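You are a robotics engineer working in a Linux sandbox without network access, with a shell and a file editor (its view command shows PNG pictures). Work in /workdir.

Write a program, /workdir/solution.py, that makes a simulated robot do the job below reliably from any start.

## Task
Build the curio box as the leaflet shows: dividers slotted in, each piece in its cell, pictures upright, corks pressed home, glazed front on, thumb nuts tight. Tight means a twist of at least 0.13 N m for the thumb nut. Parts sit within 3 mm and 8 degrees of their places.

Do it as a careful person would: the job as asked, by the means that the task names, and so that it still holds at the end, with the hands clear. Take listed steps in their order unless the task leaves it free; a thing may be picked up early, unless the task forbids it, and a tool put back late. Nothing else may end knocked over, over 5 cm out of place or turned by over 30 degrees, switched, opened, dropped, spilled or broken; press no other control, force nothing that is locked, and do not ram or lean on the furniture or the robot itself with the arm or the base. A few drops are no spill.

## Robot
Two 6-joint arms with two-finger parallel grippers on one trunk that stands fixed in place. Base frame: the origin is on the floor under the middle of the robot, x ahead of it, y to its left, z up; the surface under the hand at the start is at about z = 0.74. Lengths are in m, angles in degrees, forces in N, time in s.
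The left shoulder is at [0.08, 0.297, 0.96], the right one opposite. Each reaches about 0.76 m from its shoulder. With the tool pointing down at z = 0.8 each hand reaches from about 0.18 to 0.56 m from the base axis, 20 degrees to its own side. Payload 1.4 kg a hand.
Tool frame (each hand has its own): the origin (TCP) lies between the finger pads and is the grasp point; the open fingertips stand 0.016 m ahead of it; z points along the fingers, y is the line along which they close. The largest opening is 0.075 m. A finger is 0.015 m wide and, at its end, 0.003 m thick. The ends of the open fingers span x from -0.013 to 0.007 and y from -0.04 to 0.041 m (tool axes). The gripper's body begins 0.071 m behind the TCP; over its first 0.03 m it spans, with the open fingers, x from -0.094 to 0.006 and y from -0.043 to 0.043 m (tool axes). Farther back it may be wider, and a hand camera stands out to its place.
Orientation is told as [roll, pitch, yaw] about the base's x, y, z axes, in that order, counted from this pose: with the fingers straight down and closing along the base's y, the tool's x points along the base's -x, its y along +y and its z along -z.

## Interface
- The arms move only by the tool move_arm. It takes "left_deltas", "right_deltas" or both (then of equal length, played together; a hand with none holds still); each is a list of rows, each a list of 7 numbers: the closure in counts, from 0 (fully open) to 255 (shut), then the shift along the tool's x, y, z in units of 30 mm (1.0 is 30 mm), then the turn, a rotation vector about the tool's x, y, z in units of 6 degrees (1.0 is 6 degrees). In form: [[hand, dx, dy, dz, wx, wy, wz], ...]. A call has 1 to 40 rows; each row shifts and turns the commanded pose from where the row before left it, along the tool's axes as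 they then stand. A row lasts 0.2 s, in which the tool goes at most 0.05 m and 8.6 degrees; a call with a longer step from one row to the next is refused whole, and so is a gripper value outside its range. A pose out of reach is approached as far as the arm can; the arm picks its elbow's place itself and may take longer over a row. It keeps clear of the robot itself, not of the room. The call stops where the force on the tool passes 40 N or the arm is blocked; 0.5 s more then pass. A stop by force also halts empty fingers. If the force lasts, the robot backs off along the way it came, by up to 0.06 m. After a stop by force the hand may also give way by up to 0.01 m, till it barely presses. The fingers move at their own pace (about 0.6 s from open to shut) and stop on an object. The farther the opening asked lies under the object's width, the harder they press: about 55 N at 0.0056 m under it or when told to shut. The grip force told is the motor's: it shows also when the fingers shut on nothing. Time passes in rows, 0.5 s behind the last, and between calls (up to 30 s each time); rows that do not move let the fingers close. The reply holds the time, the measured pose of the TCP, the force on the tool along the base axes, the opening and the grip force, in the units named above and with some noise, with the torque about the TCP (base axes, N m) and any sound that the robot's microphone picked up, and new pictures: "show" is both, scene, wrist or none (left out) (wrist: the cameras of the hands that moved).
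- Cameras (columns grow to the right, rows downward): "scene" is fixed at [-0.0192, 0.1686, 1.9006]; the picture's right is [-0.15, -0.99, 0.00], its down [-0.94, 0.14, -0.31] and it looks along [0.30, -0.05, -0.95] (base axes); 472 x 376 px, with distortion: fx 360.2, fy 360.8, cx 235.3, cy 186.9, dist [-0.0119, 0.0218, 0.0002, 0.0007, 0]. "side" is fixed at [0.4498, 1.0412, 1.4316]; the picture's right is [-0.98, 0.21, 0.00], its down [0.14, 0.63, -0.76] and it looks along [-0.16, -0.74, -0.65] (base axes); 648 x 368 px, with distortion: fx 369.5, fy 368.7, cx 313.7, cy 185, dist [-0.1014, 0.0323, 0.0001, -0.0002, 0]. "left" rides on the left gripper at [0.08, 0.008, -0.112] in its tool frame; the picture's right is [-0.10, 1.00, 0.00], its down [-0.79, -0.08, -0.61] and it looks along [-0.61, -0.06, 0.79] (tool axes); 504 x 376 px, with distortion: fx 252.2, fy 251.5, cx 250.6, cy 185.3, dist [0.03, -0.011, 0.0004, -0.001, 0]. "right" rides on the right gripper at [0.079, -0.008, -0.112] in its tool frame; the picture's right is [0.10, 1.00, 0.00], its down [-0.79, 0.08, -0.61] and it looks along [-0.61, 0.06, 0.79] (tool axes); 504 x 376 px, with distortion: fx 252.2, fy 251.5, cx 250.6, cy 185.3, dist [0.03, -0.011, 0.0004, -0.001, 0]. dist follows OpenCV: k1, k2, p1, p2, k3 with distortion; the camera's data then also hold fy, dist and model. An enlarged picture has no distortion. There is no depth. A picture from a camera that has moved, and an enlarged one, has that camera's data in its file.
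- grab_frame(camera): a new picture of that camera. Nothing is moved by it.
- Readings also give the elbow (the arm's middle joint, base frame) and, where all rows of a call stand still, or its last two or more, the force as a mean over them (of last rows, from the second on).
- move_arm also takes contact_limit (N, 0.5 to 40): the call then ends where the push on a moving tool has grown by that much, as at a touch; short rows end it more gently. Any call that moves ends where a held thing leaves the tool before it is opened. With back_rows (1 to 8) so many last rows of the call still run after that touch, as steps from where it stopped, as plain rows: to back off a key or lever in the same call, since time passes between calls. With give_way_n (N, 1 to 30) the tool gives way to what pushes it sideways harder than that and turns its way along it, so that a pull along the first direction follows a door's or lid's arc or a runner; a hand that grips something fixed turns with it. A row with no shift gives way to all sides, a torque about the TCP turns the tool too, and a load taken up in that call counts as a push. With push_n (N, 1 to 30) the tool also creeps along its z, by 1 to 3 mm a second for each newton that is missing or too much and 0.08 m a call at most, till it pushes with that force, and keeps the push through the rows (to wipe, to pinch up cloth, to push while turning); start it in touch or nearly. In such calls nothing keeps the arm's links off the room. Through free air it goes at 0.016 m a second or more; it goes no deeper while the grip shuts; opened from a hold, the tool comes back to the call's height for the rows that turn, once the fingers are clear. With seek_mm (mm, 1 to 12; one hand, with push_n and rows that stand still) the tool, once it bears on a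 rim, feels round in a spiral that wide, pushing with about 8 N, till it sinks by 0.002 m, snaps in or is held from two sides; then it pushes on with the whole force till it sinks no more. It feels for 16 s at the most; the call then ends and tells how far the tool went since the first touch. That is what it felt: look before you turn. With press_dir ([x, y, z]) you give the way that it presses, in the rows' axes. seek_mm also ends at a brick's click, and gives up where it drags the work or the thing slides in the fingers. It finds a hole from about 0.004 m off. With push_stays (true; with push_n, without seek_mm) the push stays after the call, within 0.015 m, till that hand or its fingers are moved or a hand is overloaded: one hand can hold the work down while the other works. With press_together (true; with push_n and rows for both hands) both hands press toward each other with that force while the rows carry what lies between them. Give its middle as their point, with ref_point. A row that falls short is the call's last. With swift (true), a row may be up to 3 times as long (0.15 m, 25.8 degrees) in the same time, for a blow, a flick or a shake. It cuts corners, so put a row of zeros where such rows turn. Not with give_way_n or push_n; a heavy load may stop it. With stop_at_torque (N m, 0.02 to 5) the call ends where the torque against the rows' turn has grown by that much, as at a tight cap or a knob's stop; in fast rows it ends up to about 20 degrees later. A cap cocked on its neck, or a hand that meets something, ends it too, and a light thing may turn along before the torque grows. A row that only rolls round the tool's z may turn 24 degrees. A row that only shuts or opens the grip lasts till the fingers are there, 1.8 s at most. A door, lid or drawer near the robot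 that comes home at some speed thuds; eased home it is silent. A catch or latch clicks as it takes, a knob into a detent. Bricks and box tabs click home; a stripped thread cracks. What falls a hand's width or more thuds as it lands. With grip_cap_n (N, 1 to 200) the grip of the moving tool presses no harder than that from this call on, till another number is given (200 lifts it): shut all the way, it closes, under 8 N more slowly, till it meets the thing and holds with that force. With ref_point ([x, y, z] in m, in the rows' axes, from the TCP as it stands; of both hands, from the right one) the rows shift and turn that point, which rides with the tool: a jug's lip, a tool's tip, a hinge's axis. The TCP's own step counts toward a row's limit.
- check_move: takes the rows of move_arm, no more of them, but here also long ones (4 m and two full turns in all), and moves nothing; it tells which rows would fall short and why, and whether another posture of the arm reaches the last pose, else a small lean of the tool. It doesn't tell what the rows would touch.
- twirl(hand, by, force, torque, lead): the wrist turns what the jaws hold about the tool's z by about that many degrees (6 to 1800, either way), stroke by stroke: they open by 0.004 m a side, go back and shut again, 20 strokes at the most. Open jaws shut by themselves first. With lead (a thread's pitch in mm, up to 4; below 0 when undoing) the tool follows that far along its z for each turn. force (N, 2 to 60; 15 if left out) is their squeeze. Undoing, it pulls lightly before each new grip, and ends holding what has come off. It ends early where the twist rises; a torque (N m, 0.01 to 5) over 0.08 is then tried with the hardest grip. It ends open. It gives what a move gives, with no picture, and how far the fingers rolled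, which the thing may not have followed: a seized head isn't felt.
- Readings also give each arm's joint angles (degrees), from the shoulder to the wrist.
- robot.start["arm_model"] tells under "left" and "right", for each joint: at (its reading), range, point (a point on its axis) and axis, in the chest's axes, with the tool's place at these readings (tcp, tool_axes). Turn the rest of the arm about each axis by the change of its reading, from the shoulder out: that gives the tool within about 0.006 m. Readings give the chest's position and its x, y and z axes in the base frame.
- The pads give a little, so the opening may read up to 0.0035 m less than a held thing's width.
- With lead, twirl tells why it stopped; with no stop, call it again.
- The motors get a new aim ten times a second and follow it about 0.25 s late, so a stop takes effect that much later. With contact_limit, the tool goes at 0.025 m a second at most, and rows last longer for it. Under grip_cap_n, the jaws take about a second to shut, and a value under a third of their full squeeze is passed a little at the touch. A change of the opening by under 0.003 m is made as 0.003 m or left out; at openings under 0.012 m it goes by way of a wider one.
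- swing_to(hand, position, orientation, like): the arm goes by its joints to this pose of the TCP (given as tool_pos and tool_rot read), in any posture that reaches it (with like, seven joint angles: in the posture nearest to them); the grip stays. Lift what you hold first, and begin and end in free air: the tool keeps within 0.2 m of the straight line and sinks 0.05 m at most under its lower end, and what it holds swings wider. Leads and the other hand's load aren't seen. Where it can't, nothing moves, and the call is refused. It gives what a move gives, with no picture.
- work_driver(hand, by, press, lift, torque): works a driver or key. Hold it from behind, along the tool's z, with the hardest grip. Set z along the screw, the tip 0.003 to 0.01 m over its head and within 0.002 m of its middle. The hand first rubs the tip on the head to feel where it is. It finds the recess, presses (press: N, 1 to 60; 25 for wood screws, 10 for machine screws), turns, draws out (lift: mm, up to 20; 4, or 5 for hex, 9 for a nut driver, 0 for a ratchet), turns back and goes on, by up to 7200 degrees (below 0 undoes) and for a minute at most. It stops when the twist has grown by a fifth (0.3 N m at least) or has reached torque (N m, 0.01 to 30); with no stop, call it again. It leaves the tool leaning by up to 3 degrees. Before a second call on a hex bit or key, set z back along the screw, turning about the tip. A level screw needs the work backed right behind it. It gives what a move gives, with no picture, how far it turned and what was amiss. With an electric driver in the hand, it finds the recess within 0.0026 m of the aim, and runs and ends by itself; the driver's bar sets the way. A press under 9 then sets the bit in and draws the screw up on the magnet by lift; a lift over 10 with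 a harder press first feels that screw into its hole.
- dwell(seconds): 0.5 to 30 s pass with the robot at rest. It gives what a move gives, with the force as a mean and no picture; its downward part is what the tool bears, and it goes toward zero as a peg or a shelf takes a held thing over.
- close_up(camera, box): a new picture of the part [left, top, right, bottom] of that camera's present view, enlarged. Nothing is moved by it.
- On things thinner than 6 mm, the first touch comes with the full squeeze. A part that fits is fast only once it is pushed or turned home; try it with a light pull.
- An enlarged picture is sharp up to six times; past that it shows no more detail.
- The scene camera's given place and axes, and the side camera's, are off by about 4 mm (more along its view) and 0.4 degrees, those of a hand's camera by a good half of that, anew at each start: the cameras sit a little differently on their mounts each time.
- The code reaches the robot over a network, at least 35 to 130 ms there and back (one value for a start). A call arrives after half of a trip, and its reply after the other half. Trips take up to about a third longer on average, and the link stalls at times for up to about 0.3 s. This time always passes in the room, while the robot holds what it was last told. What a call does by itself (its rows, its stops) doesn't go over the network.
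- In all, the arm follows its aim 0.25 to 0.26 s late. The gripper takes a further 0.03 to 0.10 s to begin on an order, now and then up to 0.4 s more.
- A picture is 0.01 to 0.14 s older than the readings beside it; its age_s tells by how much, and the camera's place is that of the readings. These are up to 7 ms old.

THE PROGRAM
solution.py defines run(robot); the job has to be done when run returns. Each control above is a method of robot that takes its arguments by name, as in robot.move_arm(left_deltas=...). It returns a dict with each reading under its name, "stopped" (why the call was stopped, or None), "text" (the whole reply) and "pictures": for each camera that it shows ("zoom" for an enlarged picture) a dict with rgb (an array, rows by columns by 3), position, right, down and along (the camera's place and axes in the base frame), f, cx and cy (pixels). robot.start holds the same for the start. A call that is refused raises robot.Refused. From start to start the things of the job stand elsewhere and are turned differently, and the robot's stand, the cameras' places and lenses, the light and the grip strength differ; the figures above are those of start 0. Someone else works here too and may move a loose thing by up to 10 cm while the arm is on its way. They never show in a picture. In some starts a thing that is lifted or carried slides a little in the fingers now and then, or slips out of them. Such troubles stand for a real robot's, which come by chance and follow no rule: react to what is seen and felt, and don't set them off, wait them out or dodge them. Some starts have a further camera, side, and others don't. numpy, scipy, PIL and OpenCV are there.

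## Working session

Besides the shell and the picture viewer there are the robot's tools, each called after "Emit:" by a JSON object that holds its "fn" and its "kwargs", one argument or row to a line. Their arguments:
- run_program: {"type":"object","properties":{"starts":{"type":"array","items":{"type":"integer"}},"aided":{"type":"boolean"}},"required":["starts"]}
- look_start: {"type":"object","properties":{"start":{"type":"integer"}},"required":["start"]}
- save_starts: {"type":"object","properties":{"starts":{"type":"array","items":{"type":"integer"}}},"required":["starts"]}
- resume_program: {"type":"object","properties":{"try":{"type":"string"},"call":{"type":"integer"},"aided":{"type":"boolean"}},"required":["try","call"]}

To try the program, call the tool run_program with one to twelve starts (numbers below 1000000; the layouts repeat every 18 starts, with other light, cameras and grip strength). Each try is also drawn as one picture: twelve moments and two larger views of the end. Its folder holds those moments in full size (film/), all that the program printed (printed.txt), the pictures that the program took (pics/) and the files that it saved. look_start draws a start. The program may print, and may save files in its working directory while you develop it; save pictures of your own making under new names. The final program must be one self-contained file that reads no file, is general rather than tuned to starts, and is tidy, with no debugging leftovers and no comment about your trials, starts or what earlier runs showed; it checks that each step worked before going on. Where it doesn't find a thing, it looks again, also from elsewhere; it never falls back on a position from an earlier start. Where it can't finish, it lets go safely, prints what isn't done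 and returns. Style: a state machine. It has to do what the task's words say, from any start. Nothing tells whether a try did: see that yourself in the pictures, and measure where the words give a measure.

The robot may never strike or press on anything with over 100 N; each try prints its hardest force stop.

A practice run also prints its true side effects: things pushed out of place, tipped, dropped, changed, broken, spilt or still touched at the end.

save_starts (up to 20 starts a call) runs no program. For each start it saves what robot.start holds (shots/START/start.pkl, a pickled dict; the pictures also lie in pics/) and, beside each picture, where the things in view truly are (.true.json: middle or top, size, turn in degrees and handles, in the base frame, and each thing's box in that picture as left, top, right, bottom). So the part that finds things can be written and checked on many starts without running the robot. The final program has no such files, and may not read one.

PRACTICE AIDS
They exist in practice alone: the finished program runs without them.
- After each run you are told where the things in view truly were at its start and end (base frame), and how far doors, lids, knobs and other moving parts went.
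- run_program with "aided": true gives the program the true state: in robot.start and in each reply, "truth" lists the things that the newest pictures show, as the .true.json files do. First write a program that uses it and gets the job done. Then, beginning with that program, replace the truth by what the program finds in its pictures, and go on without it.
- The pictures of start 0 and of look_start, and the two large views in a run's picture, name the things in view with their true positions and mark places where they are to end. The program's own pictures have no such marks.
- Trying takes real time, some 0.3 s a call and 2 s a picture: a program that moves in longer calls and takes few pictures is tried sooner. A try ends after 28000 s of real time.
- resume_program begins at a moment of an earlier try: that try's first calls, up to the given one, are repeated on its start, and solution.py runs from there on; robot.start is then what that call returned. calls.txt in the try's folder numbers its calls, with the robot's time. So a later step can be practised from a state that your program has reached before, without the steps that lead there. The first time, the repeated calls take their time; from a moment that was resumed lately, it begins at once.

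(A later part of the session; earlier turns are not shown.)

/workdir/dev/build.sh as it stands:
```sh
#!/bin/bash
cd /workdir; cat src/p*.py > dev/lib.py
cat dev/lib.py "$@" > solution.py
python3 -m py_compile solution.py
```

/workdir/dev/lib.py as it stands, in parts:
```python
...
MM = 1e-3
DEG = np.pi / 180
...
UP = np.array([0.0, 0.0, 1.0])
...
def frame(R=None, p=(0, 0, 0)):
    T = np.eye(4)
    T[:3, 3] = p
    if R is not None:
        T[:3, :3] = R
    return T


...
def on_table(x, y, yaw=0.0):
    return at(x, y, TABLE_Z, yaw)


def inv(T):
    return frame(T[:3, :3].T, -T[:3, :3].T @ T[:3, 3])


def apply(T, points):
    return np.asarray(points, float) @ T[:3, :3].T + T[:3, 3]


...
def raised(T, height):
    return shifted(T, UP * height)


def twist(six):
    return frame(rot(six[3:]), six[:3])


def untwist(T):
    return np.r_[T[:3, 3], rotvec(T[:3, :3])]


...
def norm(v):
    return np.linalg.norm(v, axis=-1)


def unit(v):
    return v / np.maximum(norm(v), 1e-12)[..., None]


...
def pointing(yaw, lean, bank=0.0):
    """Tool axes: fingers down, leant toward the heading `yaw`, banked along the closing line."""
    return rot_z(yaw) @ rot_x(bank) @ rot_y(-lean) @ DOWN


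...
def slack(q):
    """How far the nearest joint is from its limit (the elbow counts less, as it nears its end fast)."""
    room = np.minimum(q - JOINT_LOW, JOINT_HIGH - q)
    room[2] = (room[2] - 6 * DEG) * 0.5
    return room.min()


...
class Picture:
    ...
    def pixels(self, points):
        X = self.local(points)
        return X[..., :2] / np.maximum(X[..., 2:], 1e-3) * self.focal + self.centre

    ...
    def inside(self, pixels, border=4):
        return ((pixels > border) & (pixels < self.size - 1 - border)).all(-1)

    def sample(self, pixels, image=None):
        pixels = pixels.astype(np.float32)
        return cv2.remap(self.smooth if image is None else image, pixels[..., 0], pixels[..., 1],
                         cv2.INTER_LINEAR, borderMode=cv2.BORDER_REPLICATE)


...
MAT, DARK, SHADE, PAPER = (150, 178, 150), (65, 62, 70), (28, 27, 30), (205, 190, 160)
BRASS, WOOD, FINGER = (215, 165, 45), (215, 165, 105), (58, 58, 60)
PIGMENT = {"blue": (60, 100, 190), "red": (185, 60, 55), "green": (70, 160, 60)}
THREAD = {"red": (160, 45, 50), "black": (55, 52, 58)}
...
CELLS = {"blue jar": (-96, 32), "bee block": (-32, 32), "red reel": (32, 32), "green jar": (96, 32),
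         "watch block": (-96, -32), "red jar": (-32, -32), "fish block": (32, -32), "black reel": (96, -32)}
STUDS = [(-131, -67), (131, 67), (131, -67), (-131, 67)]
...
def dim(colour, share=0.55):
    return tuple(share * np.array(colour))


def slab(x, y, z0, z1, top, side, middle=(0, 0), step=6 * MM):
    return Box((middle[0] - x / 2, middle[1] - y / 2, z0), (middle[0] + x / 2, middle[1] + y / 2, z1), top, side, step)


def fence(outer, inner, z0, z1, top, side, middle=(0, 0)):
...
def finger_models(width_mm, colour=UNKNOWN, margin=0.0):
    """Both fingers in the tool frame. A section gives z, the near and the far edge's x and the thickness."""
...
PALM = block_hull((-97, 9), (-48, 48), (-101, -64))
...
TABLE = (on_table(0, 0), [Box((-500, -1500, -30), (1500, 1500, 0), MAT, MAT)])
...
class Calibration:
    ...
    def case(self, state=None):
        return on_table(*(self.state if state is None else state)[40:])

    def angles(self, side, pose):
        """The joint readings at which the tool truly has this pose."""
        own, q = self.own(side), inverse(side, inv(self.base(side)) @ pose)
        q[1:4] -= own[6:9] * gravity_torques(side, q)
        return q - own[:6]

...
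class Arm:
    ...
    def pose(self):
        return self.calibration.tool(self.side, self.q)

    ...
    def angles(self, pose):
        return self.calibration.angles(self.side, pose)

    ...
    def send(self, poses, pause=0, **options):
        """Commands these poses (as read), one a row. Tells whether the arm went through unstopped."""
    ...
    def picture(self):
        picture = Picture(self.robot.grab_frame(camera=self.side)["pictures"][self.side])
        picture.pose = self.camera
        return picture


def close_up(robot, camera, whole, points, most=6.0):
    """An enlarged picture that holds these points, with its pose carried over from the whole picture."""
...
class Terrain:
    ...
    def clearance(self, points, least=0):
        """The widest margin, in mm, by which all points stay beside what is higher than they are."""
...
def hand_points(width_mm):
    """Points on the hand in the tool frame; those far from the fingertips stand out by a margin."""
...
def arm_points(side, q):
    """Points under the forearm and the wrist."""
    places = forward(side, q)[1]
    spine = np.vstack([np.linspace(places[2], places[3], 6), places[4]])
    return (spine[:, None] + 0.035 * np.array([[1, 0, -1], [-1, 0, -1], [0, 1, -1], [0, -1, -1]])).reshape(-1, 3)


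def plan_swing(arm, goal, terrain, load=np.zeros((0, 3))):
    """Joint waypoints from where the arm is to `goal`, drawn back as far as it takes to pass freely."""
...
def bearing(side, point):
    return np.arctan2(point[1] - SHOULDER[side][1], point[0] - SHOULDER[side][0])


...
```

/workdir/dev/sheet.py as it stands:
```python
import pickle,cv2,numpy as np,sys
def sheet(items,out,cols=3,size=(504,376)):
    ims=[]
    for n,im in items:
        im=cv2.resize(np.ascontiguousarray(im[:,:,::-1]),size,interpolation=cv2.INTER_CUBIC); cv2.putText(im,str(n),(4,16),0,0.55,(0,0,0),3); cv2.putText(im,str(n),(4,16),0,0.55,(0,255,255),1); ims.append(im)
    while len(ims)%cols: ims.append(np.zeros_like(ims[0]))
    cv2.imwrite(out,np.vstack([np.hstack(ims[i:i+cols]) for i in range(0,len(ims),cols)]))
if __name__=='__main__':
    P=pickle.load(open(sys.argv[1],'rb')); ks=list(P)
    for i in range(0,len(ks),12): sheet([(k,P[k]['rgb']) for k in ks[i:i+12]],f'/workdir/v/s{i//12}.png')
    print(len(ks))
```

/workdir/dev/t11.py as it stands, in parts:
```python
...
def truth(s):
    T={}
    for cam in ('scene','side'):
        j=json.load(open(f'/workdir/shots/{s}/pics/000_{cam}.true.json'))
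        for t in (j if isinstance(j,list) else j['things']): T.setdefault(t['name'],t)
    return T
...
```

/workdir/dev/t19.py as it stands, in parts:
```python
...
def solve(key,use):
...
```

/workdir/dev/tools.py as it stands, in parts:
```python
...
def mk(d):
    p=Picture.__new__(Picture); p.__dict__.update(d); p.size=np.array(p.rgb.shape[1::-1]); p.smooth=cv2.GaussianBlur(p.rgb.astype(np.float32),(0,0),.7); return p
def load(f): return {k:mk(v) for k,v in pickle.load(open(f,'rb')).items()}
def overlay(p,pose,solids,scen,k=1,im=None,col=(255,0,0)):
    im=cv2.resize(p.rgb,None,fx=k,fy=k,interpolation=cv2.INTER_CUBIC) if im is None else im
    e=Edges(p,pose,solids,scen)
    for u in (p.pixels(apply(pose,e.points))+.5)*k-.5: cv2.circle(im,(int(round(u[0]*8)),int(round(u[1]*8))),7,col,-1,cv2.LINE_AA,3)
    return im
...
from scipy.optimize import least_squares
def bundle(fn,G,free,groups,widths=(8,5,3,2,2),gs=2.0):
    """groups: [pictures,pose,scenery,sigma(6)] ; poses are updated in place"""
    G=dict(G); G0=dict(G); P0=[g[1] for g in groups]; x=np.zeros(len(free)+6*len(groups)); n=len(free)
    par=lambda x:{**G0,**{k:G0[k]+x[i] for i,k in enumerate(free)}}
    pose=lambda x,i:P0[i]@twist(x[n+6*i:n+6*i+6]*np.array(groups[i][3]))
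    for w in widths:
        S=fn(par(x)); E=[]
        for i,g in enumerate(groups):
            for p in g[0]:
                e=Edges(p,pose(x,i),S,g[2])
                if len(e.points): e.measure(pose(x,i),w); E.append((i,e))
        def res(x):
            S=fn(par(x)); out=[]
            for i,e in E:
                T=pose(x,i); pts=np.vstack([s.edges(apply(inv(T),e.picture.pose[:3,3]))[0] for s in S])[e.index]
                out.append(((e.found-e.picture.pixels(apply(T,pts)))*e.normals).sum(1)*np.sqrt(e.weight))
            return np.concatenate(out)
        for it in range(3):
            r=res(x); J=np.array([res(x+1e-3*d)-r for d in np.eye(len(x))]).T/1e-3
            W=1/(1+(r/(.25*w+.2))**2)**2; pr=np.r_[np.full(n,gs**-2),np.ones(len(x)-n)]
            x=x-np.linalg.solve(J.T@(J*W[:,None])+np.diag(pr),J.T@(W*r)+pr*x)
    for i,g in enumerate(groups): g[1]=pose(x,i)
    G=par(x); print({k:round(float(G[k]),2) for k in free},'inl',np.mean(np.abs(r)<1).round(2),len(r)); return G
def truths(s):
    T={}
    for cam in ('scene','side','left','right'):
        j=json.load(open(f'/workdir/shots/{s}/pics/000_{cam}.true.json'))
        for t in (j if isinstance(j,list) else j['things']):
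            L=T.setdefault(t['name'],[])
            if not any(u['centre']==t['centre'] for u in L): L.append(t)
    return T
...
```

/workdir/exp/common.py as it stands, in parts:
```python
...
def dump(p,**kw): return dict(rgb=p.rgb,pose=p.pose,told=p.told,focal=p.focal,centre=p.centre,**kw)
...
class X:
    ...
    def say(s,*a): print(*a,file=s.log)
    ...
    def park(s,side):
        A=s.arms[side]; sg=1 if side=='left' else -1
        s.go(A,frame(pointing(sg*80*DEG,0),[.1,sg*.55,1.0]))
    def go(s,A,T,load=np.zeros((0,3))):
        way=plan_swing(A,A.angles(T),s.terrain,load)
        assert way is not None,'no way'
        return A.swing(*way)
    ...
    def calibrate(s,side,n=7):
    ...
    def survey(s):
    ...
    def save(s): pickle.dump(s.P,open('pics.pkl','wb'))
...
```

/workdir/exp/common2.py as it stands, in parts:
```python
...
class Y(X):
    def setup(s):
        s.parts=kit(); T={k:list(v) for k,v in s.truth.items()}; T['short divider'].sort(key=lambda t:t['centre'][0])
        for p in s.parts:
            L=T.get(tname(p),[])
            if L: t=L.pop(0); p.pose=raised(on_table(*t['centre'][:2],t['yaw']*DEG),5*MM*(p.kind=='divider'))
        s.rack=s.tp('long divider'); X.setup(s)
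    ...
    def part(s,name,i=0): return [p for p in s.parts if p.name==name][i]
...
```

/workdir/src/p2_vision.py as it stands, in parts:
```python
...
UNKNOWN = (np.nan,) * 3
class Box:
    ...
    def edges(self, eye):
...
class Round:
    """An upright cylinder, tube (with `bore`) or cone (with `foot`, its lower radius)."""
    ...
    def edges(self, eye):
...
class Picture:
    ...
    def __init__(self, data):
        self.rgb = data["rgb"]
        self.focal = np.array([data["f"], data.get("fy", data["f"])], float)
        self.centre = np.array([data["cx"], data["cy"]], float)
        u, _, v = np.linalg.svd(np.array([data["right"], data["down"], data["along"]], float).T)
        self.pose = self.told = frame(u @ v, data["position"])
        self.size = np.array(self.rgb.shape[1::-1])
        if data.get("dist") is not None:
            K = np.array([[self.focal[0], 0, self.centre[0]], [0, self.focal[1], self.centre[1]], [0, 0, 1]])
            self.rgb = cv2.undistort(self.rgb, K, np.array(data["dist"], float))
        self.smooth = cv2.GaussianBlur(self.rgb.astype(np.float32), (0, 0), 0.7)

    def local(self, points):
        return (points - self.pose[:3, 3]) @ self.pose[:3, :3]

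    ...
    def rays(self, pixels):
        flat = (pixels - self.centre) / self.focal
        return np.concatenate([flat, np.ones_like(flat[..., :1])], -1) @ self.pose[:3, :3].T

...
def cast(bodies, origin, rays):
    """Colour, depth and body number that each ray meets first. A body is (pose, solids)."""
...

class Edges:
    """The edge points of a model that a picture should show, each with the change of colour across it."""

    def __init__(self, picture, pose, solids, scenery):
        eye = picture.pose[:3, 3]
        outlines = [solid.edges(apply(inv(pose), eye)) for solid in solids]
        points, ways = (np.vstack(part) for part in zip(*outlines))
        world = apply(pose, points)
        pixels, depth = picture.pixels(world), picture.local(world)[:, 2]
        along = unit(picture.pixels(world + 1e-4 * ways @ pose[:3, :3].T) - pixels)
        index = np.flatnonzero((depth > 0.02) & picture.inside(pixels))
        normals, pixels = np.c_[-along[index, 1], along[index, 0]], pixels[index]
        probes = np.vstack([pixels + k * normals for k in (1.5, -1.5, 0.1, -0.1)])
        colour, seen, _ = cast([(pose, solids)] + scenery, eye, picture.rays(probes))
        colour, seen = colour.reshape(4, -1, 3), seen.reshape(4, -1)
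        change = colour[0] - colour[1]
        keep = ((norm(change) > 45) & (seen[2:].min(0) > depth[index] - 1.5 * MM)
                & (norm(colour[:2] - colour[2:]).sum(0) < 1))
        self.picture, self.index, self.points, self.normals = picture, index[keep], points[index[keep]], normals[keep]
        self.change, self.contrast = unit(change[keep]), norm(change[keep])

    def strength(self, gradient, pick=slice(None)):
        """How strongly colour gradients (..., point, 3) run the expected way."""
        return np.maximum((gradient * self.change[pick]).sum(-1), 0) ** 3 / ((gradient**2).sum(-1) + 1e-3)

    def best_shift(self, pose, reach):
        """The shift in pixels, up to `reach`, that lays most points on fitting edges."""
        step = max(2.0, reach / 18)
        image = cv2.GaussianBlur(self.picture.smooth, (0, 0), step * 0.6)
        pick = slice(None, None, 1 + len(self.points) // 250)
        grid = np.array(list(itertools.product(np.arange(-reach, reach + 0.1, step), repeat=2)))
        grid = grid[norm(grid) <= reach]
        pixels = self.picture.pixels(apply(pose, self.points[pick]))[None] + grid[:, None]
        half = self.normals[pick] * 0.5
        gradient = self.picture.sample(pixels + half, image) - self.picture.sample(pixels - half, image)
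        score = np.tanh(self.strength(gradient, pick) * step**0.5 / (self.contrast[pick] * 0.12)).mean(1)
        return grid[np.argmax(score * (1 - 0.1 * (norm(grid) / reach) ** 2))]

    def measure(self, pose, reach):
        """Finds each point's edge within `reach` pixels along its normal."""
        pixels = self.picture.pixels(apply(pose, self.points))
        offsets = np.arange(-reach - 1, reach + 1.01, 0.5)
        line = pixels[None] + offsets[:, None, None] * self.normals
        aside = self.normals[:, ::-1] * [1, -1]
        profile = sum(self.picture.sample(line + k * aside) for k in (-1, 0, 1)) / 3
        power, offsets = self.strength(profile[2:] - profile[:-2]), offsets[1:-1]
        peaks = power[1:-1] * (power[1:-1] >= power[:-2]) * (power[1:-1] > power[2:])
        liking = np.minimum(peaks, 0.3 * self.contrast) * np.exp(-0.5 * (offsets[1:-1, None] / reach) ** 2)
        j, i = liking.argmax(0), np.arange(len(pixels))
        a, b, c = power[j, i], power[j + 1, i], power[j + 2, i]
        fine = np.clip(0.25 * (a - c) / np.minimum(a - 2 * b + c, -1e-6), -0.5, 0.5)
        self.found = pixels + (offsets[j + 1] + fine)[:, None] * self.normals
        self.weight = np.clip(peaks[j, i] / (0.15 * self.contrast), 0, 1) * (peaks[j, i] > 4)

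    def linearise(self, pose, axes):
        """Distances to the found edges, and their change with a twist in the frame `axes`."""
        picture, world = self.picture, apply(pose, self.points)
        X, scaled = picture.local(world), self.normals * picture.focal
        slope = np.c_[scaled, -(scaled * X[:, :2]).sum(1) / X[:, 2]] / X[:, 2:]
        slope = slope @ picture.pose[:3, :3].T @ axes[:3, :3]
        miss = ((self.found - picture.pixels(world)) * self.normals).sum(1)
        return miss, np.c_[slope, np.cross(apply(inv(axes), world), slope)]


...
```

View /workdir/v/s0.png

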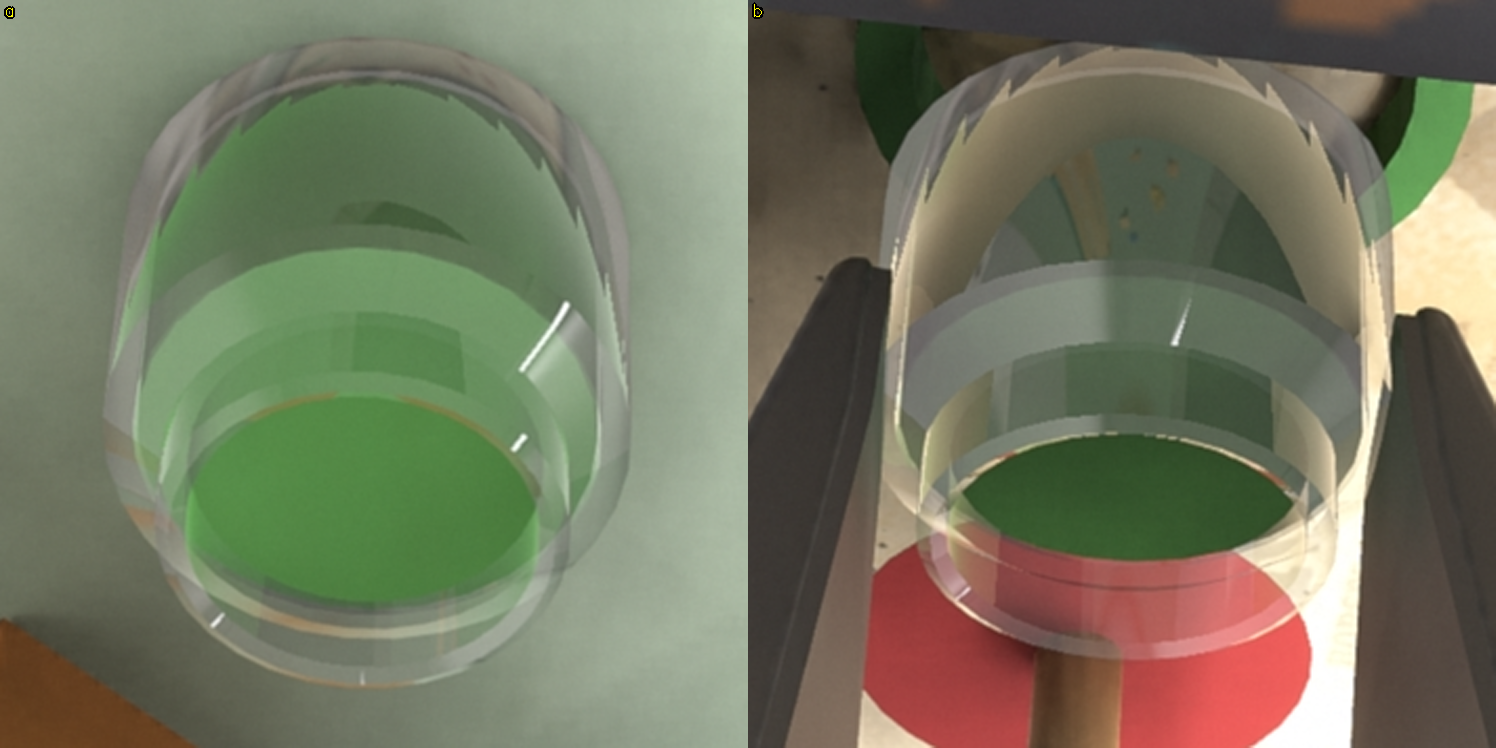

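```bash
cd /workdir; cat > exp/e9.py <<'E'
def run(robot):
    x=Y(robot); x.setup()
    try:
        x.park('left'); x.park('right'); x.survey(); c=x.cal.case()
        pts=apply(c,np.array([[a,b,.02] for a in np.linspace(-.13,.13,9) for b in (-.06,0,.06)]))
        def shots(A,name,P,r,n=6):
            b=bearing(A.side,P); V=[]; M=x.cal.mounts[A.side]
            for yaw,lean,d,u,v in itertools.product(range(-120,121,20),(-10,5,20,35),(.15,.18),(-.6,-.3,0,.3,.6),(-.5,-.25)):
                R=pointing(b+yaw*DEG,lean*DEG); T=frame(R,P-R@apply(M,np.array([u,v,1])*d)); L=apply(inv(T@M),pts); w=L[:,:2]/L[:,2:]
                seen=np.mean((abs(w[:,0])<.95)&(w[:,1]>-.7)&(w[:,1]<.2)&(L[:,2]>0))
                if seen>.5 and slack(A.angles(T))>6*DEG and x.terrain.clearance(np.vstack([apply(T,hand_points(75))-UP*.012,arm_points(A.side,A.angles(T))]),12): V.append((seen,T,unit((T@M)[:3,3]-P)))
            x.say(name,len(V))
            if not V: return
            pick=[max(V,key=lambda v:v[0])]
            while len(pick)<n: pick.append(max(V,key=lambda v:min(norm(v[2]-p[2]) for p in pick)*v[0]**.5))
            for k,(_,T,_) in enumerate(pick):
                if plan_swing(A,A.angles(T),x.terrain) is None: continue
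                x.go(A,T); A.send([],pause=2); p=A.picture(); x.P[f'{name}_{k}']=dump(p,tool=A.pose)
                x.P[f'{name}_{k}z']=dump(close_up(robot,A.side,p,P+np.array(list(itertools.product((-r,r),(-r,r),(-r,r))))),tool=A.pose)
                for j,o in enumerate((-.085,0,.085)):
                    W=apply(c,np.array(list(itertools.product((o-.05,o+.05),(-.05,.05),(.0,.04)))))
                    if p.inside(p.pixels(W.mean(0)),20): x.P[f'{name}_{k}c{j}']=dump(close_up(robot,A.side,p,W),tool=A.pose)
        x.calibrate('right'); R=x.arms['right']
        for n in ('green jar','red reel','fish block'): shots(R,n,x.part(n).pose[:3,3]+UP*.012,.019)
        x.park('right'); x.calibrate('left'); A=x.arms['left']
        for n in ('cork','red jar'): shots(A,n,x.part(n).pose[:3,3]+UP*.01,.018)
        shots(A,'nut',np.array([.475,.315,.745]),.03)
        pickle.dump((x.truth,x.cal.state),open('truth.pkl','wb'))
    finally: x.save()
E
cat > dev/t24.py <<'E'
from tools import *
def ortho(P,z,x0,x1,y0,y1,res):
    X,Y=np.meshgrid(np.arange(x1,x0,-res),np.arange(y1,y0,-res),indexing='ij'); W=np.stack([X,Y,0*X+z],-1); im=np.zeros((*X.shape,3),np.uint8)
    for p in P:
        u=p.pixels(W); m=p.inside(u,1); im[m]=p.sample(u,p.rgb)[m]
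    return im
if __name__=='__main__':
    P=load(sys.argv[1]); im=ortho(list(P.values()),.745,.1,.85,-.55,.75,.001); cv2.imwrite('/workdir/v/s0.png',im[:,:,::-1])
E
python3 dev/t24.py runs/010_start11/survey.pkl
```

```text
(no output)
```

View /workdir/v/s0.png

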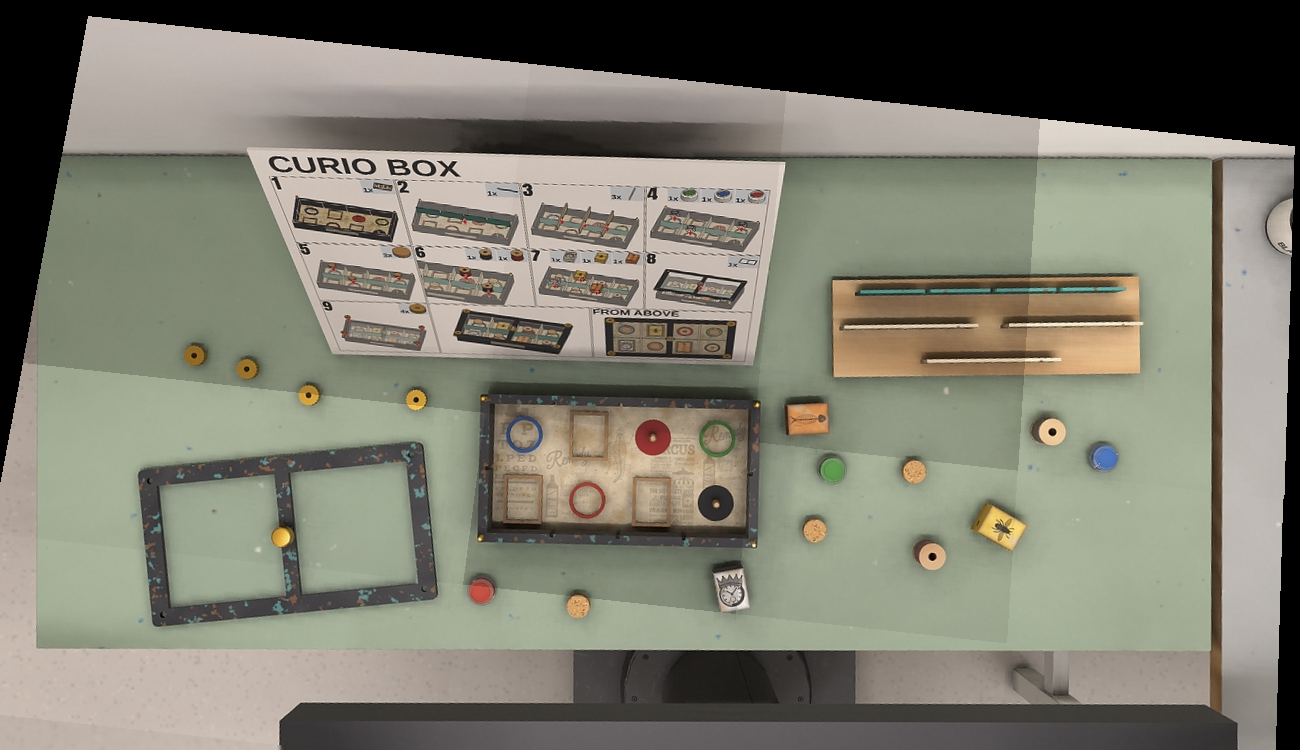

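```bash
cd /workdir; sed -i 's/np.array(\[.475,.315,.745\]),.03/np.array([.455,.332,.745]),.017/' exp/e9.py; dev/build.sh exp/common.py exp/common2.py exp/e9.py
```

```text
(no output)
```

Emit:
{"fn": "run_program", "kwargs": {
  "starts": [11],
  "aided": true
}}

```text
start 11: the program ran to its end; ended at 208 s after 285 calls; force stops 0; side effects: none; picture: runs/018_start11/film.png
truly, at the start (base frame, m): black curio case middle [0.384, 0.129, 0.769], turned -91.0 degrees; long divider middle [0.561, -0.233, 0.762], turned -89.0 degrees; short divider middle [0.526, -0.154, 0.762], turned -89.0 degrees; short divider middle [0.528, -0.314, 0.762], turned -89.0 degrees; short divider middle [0.493, -0.234, 0.762], turned -89.0 degrees; red pigment jar middle [0.263, 0.266, 0.751], turned -52.0 degrees; blue pigment jar middle [0.397, -0.352, 0.751], turned 60.0 degrees; green pigment jar middle [0.384, -0.082, 0.751], turned -3.0 degrees; red cotton reel middle [0.301, -0.177, 0.755], turned -61.0 degrees; black cotton reel middle [0.423, -0.294, 0.755], turned 72.0 degrees; fish picture block middle [0.435, -0.056, 0.753], turned -177.0 degrees; bee picture block middle [0.328, -0.247, 0.753], turned 150.0 degrees; watch picture block middle [0.266, 0.019, 0.753], turned -80.0 degrees; glazed front middle [0.318, 0.461, 0.753], turned -84.0 degrees; cork stopper middle [0.249, 0.17, 0.748], turned 129.0 degrees; cork stopper middle [0.383, -0.163, 0.748], turned -6.0 degrees
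truly, at the end (base frame, m): black curio case middle [0.384, 0.129, 0.769], turned -91.0 degrees; long divider middle [0.561, -0.233, 0.762], turned -89.0 degrees; short divider middle [0.526, -0.154, 0.762], turned -89.0 degrees; short divider middle [0.528, -0.314, 0.762], turned -89.0 degrees; short divider middle [0.493, -0.234, 0.762], turned -89.0 degrees; red pigment jar middle [0.263, 0.266, 0.751], turned -52.0 degrees; blue pigment jar middle [0.397, -0.352, 0.751], turned 60.0 degrees; green pigment jar middle [0.384, -0.082, 0.751], turned -3.0 degrees; red cotton reel middle [0.301, -0.177, 0.755], turned -61.0 degrees; black cotton reel middle [0.423, -0.294, 0.755], turned 72.0 degrees; fish picture block middle [0.435, -0.056, 0.753], turned -177.0 degrees; bee picture block middle [0.328, -0.247, 0.753], turned 150.0 degrees; watch picture block middle [0.266, 0.019, 0.753], turned -80.0 degrees; glazed front middle [0.318, 0.461, 0.753], turned -84.0 degrees; cork stopper middle [0.249, 0.17, 0.748], turned 129.0 degrees; cork stopper middle [0.383, -0.163, 0.748], turned -6.0 degrees
```

```bash
cd /workdir; cat runs/018_start11/log.txt; python3 - <<'E'
import sys; sys.path.insert(0,'dev')
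from tools import *
P=load('runs/018_start11/pics.pkl'); print(len(P))
ks=[k for k in P if k.endswith('z') and (k.startswith('cork') or k.startswith('nut'))]
sheet([(k,P[k].rgb) for k in ks],'v/s0.png',4,(378,282))
E
```

```text
right off [ 0.   0.2  0.3  1.  -0.8 -2.6] sag [ 2.5  4.7 50.8] base [ 7.6 -1.2  1.2] [-0.8 -0.8] mount [ 0.9 -0.4 -0.2] [-0.   0.1 -0.1]
green jar 198
red reel 96
fish block 156
left off [-0.  -0.1  0.3  1.1 -0.6  1. ] sag [ 0.6  4.8 54.5] base [ 6.3 -2.2 -0.3] [ 0.1 -0.1] mount [1.8 1.5 1.5] [-0.1  0.1  0.1]
cork 190
red jar 139
nut 53
185
```

View /workdir/v/s0.png

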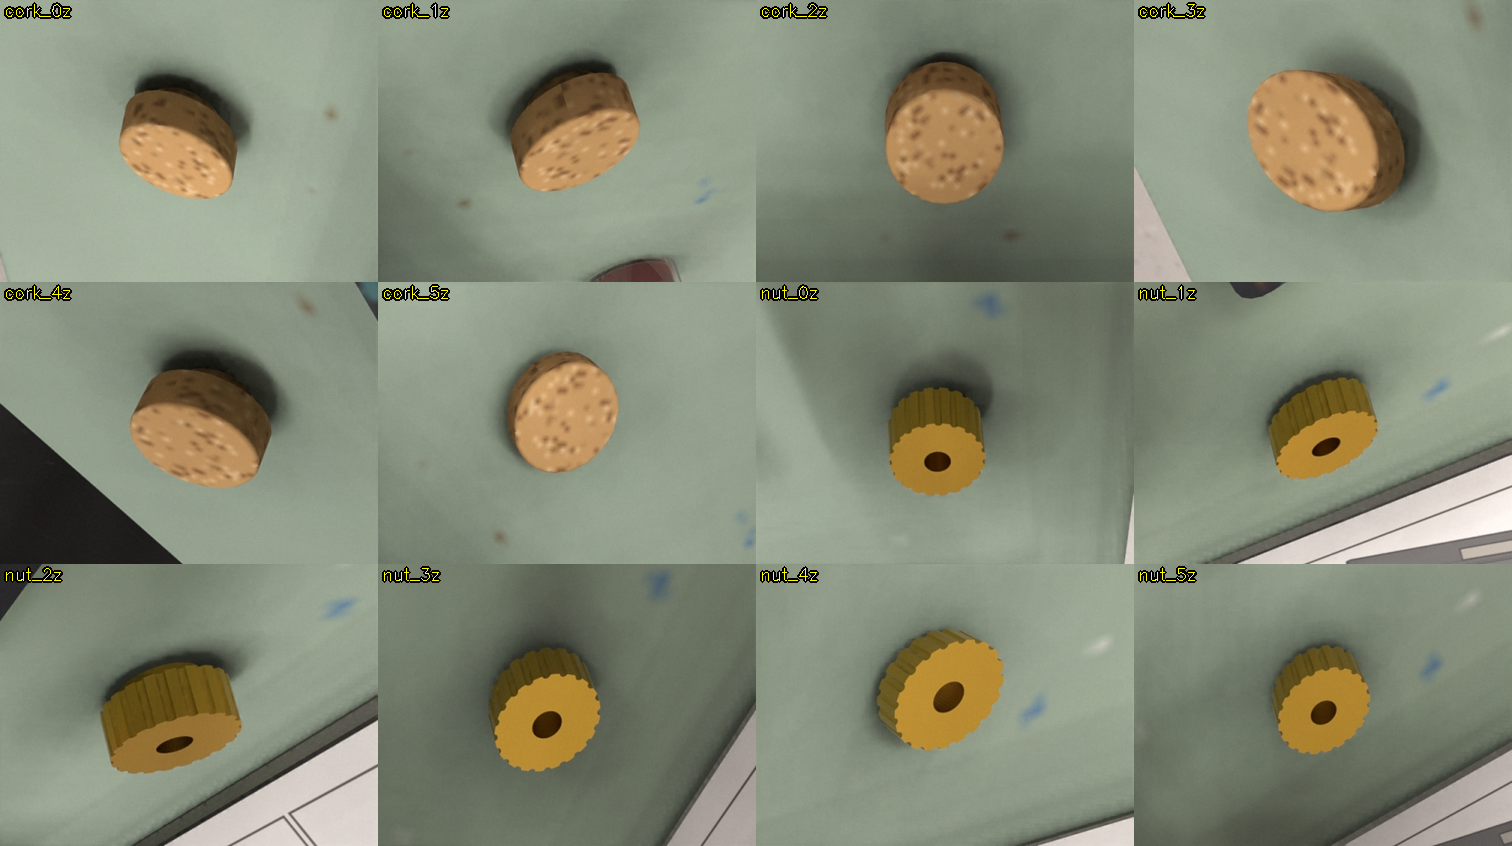

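```bash
cd /workdir; python3 - <<'E'
s=open('src/p2_vision.py').read()
a=s.index('class Edges:')
s=s[:a]+'''class Edges:
    """The edge points of a model that a picture should show, each with the change of colour across it.

    A `blind` view takes any change of colour, for close views of parts whose shading is not known.
    """

    def __init__(self, picture, pose, solids, scenery, blind=False):
        eye = picture.pose[:3, 3]
        outlines = [solid.edges(apply(inv(pose), eye)) for solid in solids]
        points, ways = (np.vstack(part) for part in zip(*outlines))
        world = apply(pose, points)
        pixels, depth = picture.pixels(world), picture.local(world)[:, 2]
        along = unit(picture.pixels(world + 1e-4 * ways @ pose[:3, :3].T) - pixels)
        index = np.flatnonzero((depth > 0.02) & picture.inside(pixels))
        normals, pixels = np.c_[-along[index, 1], along[index, 0]], pixels[index]
        probes = np.vstack([pixels + k * normals for k in (1.5, -1.5, 0.1, -0.1)])
        colour, seen, which = cast([(pose, solids)] + scenery, eye, picture.rays(probes))
        if blind:
            colour[(which != 0) & (seen > np.tile(depth[index], 4))] = -100
        colour, seen = colour.reshape(4, -1, 3), seen.reshape(4, -1)
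        change = colour[0] - colour[1]
        keep = ((norm(change) > 45) & (seen[2:].min(0) > depth[index] - 1.5 * MM)
                & (norm(colour[:2] - colour[2:]).sum(0) < 1))
        self.picture, self.index, self.points, self.normals = picture, index[keep], points[index[keep]], normals[keep]
        self.blind, self.change = blind, unit(change[keep])
        self.contrast = np.full(keep.sum(), 40.0) if blind else norm(change[keep])

    def strength(self, gradient, pick=slice(None)):
        """How strongly colour gradients (..., point, 3) run the expected way."""
        if self.blind:
            return norm(gradient)
        return np.maximum((gradient * self.change[pick]).sum(-1), 0) ** 3 / ((gradient**2).sum(-1) + 1e-3)

    def best_shift(self, pose, reach):
        """The shift in pixels, up to `reach`, that lays most points on fitting edges, and its score."""
        step = max(2.0, reach / 18)
        pick = slice(None, None, 1 + len(self.points) // 250)
        grid = np.array(list(itertools.product(np.arange(-reach, reach + 0.1, step), repeat=2)))
        grid = grid[norm(grid) <= reach]
        pixels, normals = self.picture.pixels(apply(pose, self.points[pick]))[None] + grid[:, None], self.normals[pick]
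        if self.blind:
            doubled = np.c_[normals[:, 0] ** 2 - normals[:, 1] ** 2, 2 * normals.prod(1)]
            score = (self.picture.sample(pixels, self.picture.grain(step)) * doubled).sum(-1).mean(1)
        else:
            image = cv2.GaussianBlur(self.picture.smooth, (0, 0), step * 0.6)
            gradient = self.picture.sample(pixels + normals / 2, image) - self.picture.sample(pixels - normals / 2, image)
            score = np.tanh(self.strength(gradient, pick) * step**0.5 / (self.contrast[pick] * 0.12)).mean(1)
        score = score * (1 - 0.1 * (norm(grid) / reach) ** 2)
        return score.max(), grid[score.argmax()]

    def measure(self, pose, reach):
        """Finds each point's edge within `reach` pixels along its normal."""
        pixels = self.picture.pixels(apply(pose, self.points))
        offsets = np.arange(-reach - 1, reach + 1.01, 0.5)
        line = pixels[None] + offsets[:, None, None] * self.normals
        aside, spread = self.normals[:, ::-1] * [1, -1], (-3, -1.5, 0, 1.5, 3) if self.blind else (-1, 0, 1)
        profile = sum(self.picture.sample(line + k * aside) for k in spread) / len(spread)
        power, offsets = self.strength(profile[2:] - profile[:-2]), offsets[1:-1]
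        peaks = power[1:-1] * (power[1:-1] >= power[:-2]) * (power[1:-1] > power[2:])
        liking = np.minimum(peaks, 0.3 * self.contrast) * np.exp(-0.5 * (offsets[1:-1, None] / reach) ** 2)
        j, i = liking.argmax(0), np.arange(len(pixels))
        a, b, c = power[j, i], power[j + 1, i], power[j + 2, i]
        fine = np.clip(0.25 * (a - c) / np.minimum(a - 2 * b + c, -1e-6), -0.5, 0.5)
        self.found = pixels + (offsets[j + 1] + fine)[:, None] * self.normals
        self.weight = np.clip(peaks[j, i] / (0.15 * self.contrast), 0, 1) * (peaks[j, i] > (2.5 if self.blind else 4))

    def linearise(self, pose, axes):
        """Distances to the found edges, and their change with a twist in the frame `axes`."""
        picture, world = self.picture, apply(pose, self.points)
        X, scaled = picture.local(world), self.normals * picture.focal
        slope = np.c_[scaled, -(scaled * X[:, :2]).sum(1) / X[:, 2]] / X[:, 2:]
        slope = slope @ picture.pose[:3, :3].T @ axes[:3, :3]
        miss = ((self.found - picture.pixels(world)) * self.normals).sum(1)
        return miss, np.c_[slope, np.cross(apply(inv(axes), world), slope)]


class Fit:
    """Fits a model's pose to pictures. `sigma` tells how far it may shift and turn in the frame `axes`.

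    With `reach`, the first picture is searched that many pixels around the pose and its `variants`.
    """

    def __init__(self, pictures, pose, solids, scenery, sigma, axes=None, reach=0, rounds=(6, 4, 3, 2, 2),
                 blind=False, variants=()):
        self.pose, self.score, self.count, self.information = pose, 0.0, 0, np.zeros((6, 6))
        self.views, self.start = [], pose
        self.axes = axes = pose if axes is None else axes
        prior = np.diag(np.asarray(sigma, float) ** -2)
        moved = np.zeros(6)
        if reach:
            moved = self.first_guess(Edges(pictures[0], pose, solids, scenery, blind), prior, reach, variants)
        for number, width in enumerate(rounds):
            self.pose = self.posed(moved)
            if number in (0, 2):
                views = (Edges(picture, self.pose, solids, scenery, blind) for picture in pictures)
                self.views = [view for view in views if len(view.points)]
                if sum(len(view.points) for view in self.views) < 10:
                    return
            for view in self.views:
                view.measure(self.pose, width)
            sure = np.concatenate([view.weight for view in self.views])
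            for step in range(4):
                miss, slope = (np.concatenate(part) for part in
                               zip(*(view.linearise(self.pose, axes @ twist(moved)) for view in self.views)))
                weight = sure / (1 + (miss / (0.3 * width / (1 + 0.5 * step) + 0.2)) ** 2) ** 2
                self.information = slope.T @ (slope * weight[:, None])
                change = np.linalg.solve(self.information + prior, slope.T @ (weight * miss) - prior @ moved)
                moved = untwist(twist(moved) @ twist(change))
                self.pose = self.posed(moved)
        self.count = len(miss)
        self.score = np.mean((sure > 0.3) & (np.abs(miss) < 1.2))

    def posed(self, moved):
        return self.axes @ twist(moved) @ inv(self.axes) @ self.start

    def first_guess(self, view, prior, reach, variants):
        if len(view.points) < 10:
            return np.zeros(6)
        (_, shift), pose = max(((view.best_shift(pose, reach), pose) for pose in (self.start, *variants)),
                               key=lambda option: option[0][0])
        view.found = view.picture.pixels(apply(pose, view.points)) + shift
        moved = untwist(inv(self.axes) @ pose @ inv(self.start) @ self.axes)
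        for _ in range(3):
            miss, slope = view.linearise(self.posed(moved), self.axes @ twist(moved))
            change = np.linalg.solve(slope.T @ slope + prior, slope.T @ miss - prior @ moved)
            moved = untwist(twist(moved) @ twist(change))
        return moved
'''
s=s.replace('''    def local(self, points):
        return (points''','''    def grain(self, blur):
        """The direction of the edges, as a field of doubled angles that is longer where they are clear."""
        if blur not in self.grains:
            dx, dy = (cv2.Sobel(self.smooth, -1, *order, scale=1 / 8) for order in ((1, 0), (0, 1)))
            xx, xy, yy = ((a * b).sum(-1) for a, b in ((dx, dx), (dx, dy), (dy, dy)))
            field = np.dstack([xx - yy, 2 * xy]) / (xx + yy + 40)[..., None]
            self.grains[blur] = cv2.GaussianBlur(field, (0, 0), blur * 0.4)
        return self.grains[blur]

    def local(self, points):
        return (points''')
s=s.replace('''        self.smooth = cv2.GaussianBlur(self.rgb.astype(np.float32), (0, 0), 0.7)
''','''        self.smooth, self.grains = cv2.GaussianBlur(self.rgb.astype(np.float32), (0, 0), 0.7), {}
''')
open('src/p2_vision.py','w').write(s)
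t=open('dev/tools.py').read()
t=t.replace("p.size=np.array(p.rgb.shape[1::-1]);","p.grains={}; p.size=np.array(p.rgb.shape[1::-1]);").replace("im=None,col=(255,0,0)):","im=None,col=(255,0,0),blind=False):").replace("e=Edges(p,pose,solids,scen)\n    for u","e=Edges(p,pose,solids,scen,blind)\n    for u").replace("7,col,-1","11,col,-1")
t=t.replace("gs=2.0):","gs=2.0,blind=False):").replace("e=Edges(p,pose(x,i),S,g[2])","e=Edges(p,pose(x,i),S,g[2],blind)")
open('dev/tools.py','w').write(t)
E
dev/build.sh; cat > dev/t25.py <<'E'
from tools import *
P=load('/workdir/runs/018_start11/pics.pkl'); truth,state=pickle.load(open('/workdir/runs/018_start11/truth.pkl','rb')); C=on_table(*state[40:])
def case(G):
    g=type('g',(),G); F=g.floor
    S=[slab(2*g.ix,2*g.iy,0,F,PAPER,SHADE)]+fence((271,2*g.oy),(2*g.ix,2*g.iy),g.bot,g.rim,DARK,SHADE)
    S+=[Round(x*g.sx/131,y*g.sy/67,g.sr,g.rim,g.stud,BRASS,dim(BRASS,.9),count=8) for x,y in STUDS]
    for name,(x,y) in CELLS.items():
        v,k=name.split(); x*=g.cx/32; y*=g.cy/32
        if k=='jar': S+=[Round(x,y,g.ro,F,g.ring,PIGMENT[v],dim(PIGMENT[v]),bore=g.ri)]
        elif k=='reel': S+=[Round(x,y,g.rd,F,F+.3,THREAD[v],THREAD[v]),Round(x,y,g.pr,F,g.peg,(215,175,130),(130,95,60),count=8)]
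        else: S+=fence((2*g.fox,2*g.foy),(2*g.fix,2*g.fiy),F,g.frame,(190,145,105),(50,35,20),(x,y))
    return S
G0=dict(floor=6,ix=126.5,iy=62.5,oy=71.5,bot=.8,rim=41.8,sx=131,sy=67,sr=2.5,stud=55.8,cx=32,cy=32,ro=18,ri=14.6,ring=10.8,rd=17.7,pr=3.45,peg=27.3,fox=19.1,foy=24.1,fix=15.6,fiy=20.6,frame=10.8)
if __name__=='__main__':
    groups=[]; names=[]
    for k,p in P.items():
        if k.startswith('cal') or k[-1]=='z' or k[-2]=='c': continue
        scen=[TABLE,(p.tool,finger_models(75,UNKNOWN,1.5)+[PALM])]
        f=Fit([p],raised(C,-.0008),case(G0),scen,[.004]*3+[.01]*3,reach=12); zs=[P[k+f'c{j}'] for j in range(3) if k+f'c{j}' in P]
        if f.score>.6 and len(zs)>1: groups.append([zs,f.pose,scen,[.003]*3+[.01]*3]); names.append(k)
    print(len(groups))
    G=bundle(case,G0,[k for k in G0 if k!='floor'],groups[::2],widths=(5,3,2))
    G=bundle(case,G,[k for k in G0 if k!='floor'],groups[1::2],widths=(5,3,2))
    pickle.dump((G,{n:g[1] for n,g in zip(names,groups)}),open('/workdir/dev/case18.pkl','wb'))
    sheet([(n,overlay(g[0][j],g[1],case(G),g[2],2)) for n,g in list(zip(names,groups))[::12] for j in (0,1)],'/workdir/v/s0.png',2,(756,564))
E
cd dev; time python3 t25.py
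```

```text
34Traceback (most recent call last):
  File "/workdir/dev/t25.py", line 22, in <module>
    G=bundle(case,G0,[k for k in G0 if k!='floor'],groups[::2],widths=(5,3,2))
  File "/workdir/dev/tools.py", line 34, in bundle
    r=res(x); J=np.array([res(x+1e-3*d)-r for d in np.eye(len(x))]).T/1e-3
                          ~~~^^^^^^^^^^
  File "/workdir/dev/tools.py", line 30, in res
    T=pose(x,i); pts=np.vstack([s.edges(apply(inv(T),e.picture.pose[:3,3]))[0] for s in S])[e.index]
                     ~~~~~~~~~~~~~~~~~~~~~~~~~~~~~~~~~~~~~~~~~~~~~~~~~~~~~~~~~~~~~~~~~~~~~~^^^^^^^^^
IndexError: index 1802 is out of bounds for axis 0 with size 1796

real	0m5.358s
user	0m5.118s
sys	0m0.409s
```

```bash
cd /workdir; python3 - <<'E'
t=open('dev/tools.py').read()
a=t.index('def bundle'); b=t.index('def truths')
t=t[:a]+'''def bundle(fn,G,free,groups,widths=(8,5,3,2,2),gs=2.0,blind=False):
    """groups: [pictures,pose,scenery,sigma(6)] ; poses are updated in place"""
    G=dict(G); G0=dict(G); n=len(free); P0=[g[1] for g in groups]
    for w in widths:
        S=fn(G); SS=[fn({**G,k:G[k]+1e-5}) for k in free]; R=[];J=[];W=[]
        for i,g in enumerate(groups):
            for p in g[0]:
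                e=Edges(p,g[1],S,g[2],blind)
                if not len(e.points): continue
                e.measure(g[1],w); r,sl=e.linearise(g[1],g[1]); j=np.zeros((len(r),n+6*len(groups))); j[:,n+6*i:n+6*i+6]=sl*g[3]; eye=apply(inv(g[1]),p.pose[:3,3])
                for a,s in enumerate(SS):
                    q=np.vstack([o.edges(eye)[0] for o in s]); j[:,a]=((q[e.index]-e.points)*sl[:,:3]).sum(1)/1e-5
                R.append(r);J.append(j);W.append(e.weight)
        r,J,W=np.concatenate(R),np.vstack(J),np.concatenate(W); pr=np.r_[np.full(n,gs**-2),np.ones(6*len(groups))]
        x0=np.r_[[G[k]-G0[k] for k in free],np.concatenate([untwist(inv(a)@g[1])/g[3] for a,g in zip(P0,groups)])]; x=0*x0
        for it in range(5):
            V=W/(1+((r-J@x)/(.4*w/(1+.5*it)+.2))**2)**2; H=J.T@(J*V[:,None])+np.diag(pr); x=np.linalg.solve(H,J.T@(V*r)-pr*x0)
        for a,k in enumerate(free): G[k]+=x[a]
        for i,g in enumerate(groups): g[1]=g[1]@twist(x[n+6*i:n+6*i+6]*g[3])
    print({k:round(float(G[k]),2) for k in free},'inl',np.mean((np.abs(r-J@x)<1)&(W>.3)).round(2),len(r)); return G
'''+t[b:]
open('dev/tools.py','w').write(t)
E
cd dev; sed -i 's/iy=62.5,oy=71.5/iy=62.47,oy=71.51/;s/ix=126.5,/ix=126.49,/' t25.py; time python3 t25.py
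```

```text
34
{'ix': 126.5, 'iy': 62.47, 'oy': 71.46, 'bot': 0.8, 'rim': 41.81, 'sx': 130.94, 'sy': 66.95, 'sr': 2.43, 'stud': 54.86, 'cx': 32.01, 'cy': 32.0, 'ro': 17.93, 'ri': 14.58, 'ring': 10.81, 'rd': 17.64, 'pr': 3.44, 'peg': 26.67, 'fox': 19.08, 'foy': 24.06, 'fix': 15.64, 'fiy': 20.64, 'frame': 10.84} inl 0.87 13116
{'ix': 126.48, 'iy': 62.46, 'oy': 71.48, 'bot': 0.83, 'rim': 41.79, 'sx': 130.85, 'sy': 66.98, 'sr': 2.42, 'stud': 54.18, 'cx': 32.0, 'cy': 31.99, 'ro': 17.93, 'ri': 14.57, 'ring': 10.8, 'rd': 17.56, 'pr': 3.39, 'peg': 26.44, 'fox': 19.05, 'foy': 24.06, 'fix': 15.63, 'fiy': 20.64, 'frame': 10.82} inl 0.86 13817
real	0m15.174s
user	0m15.778s
sys	0m0.398s
```

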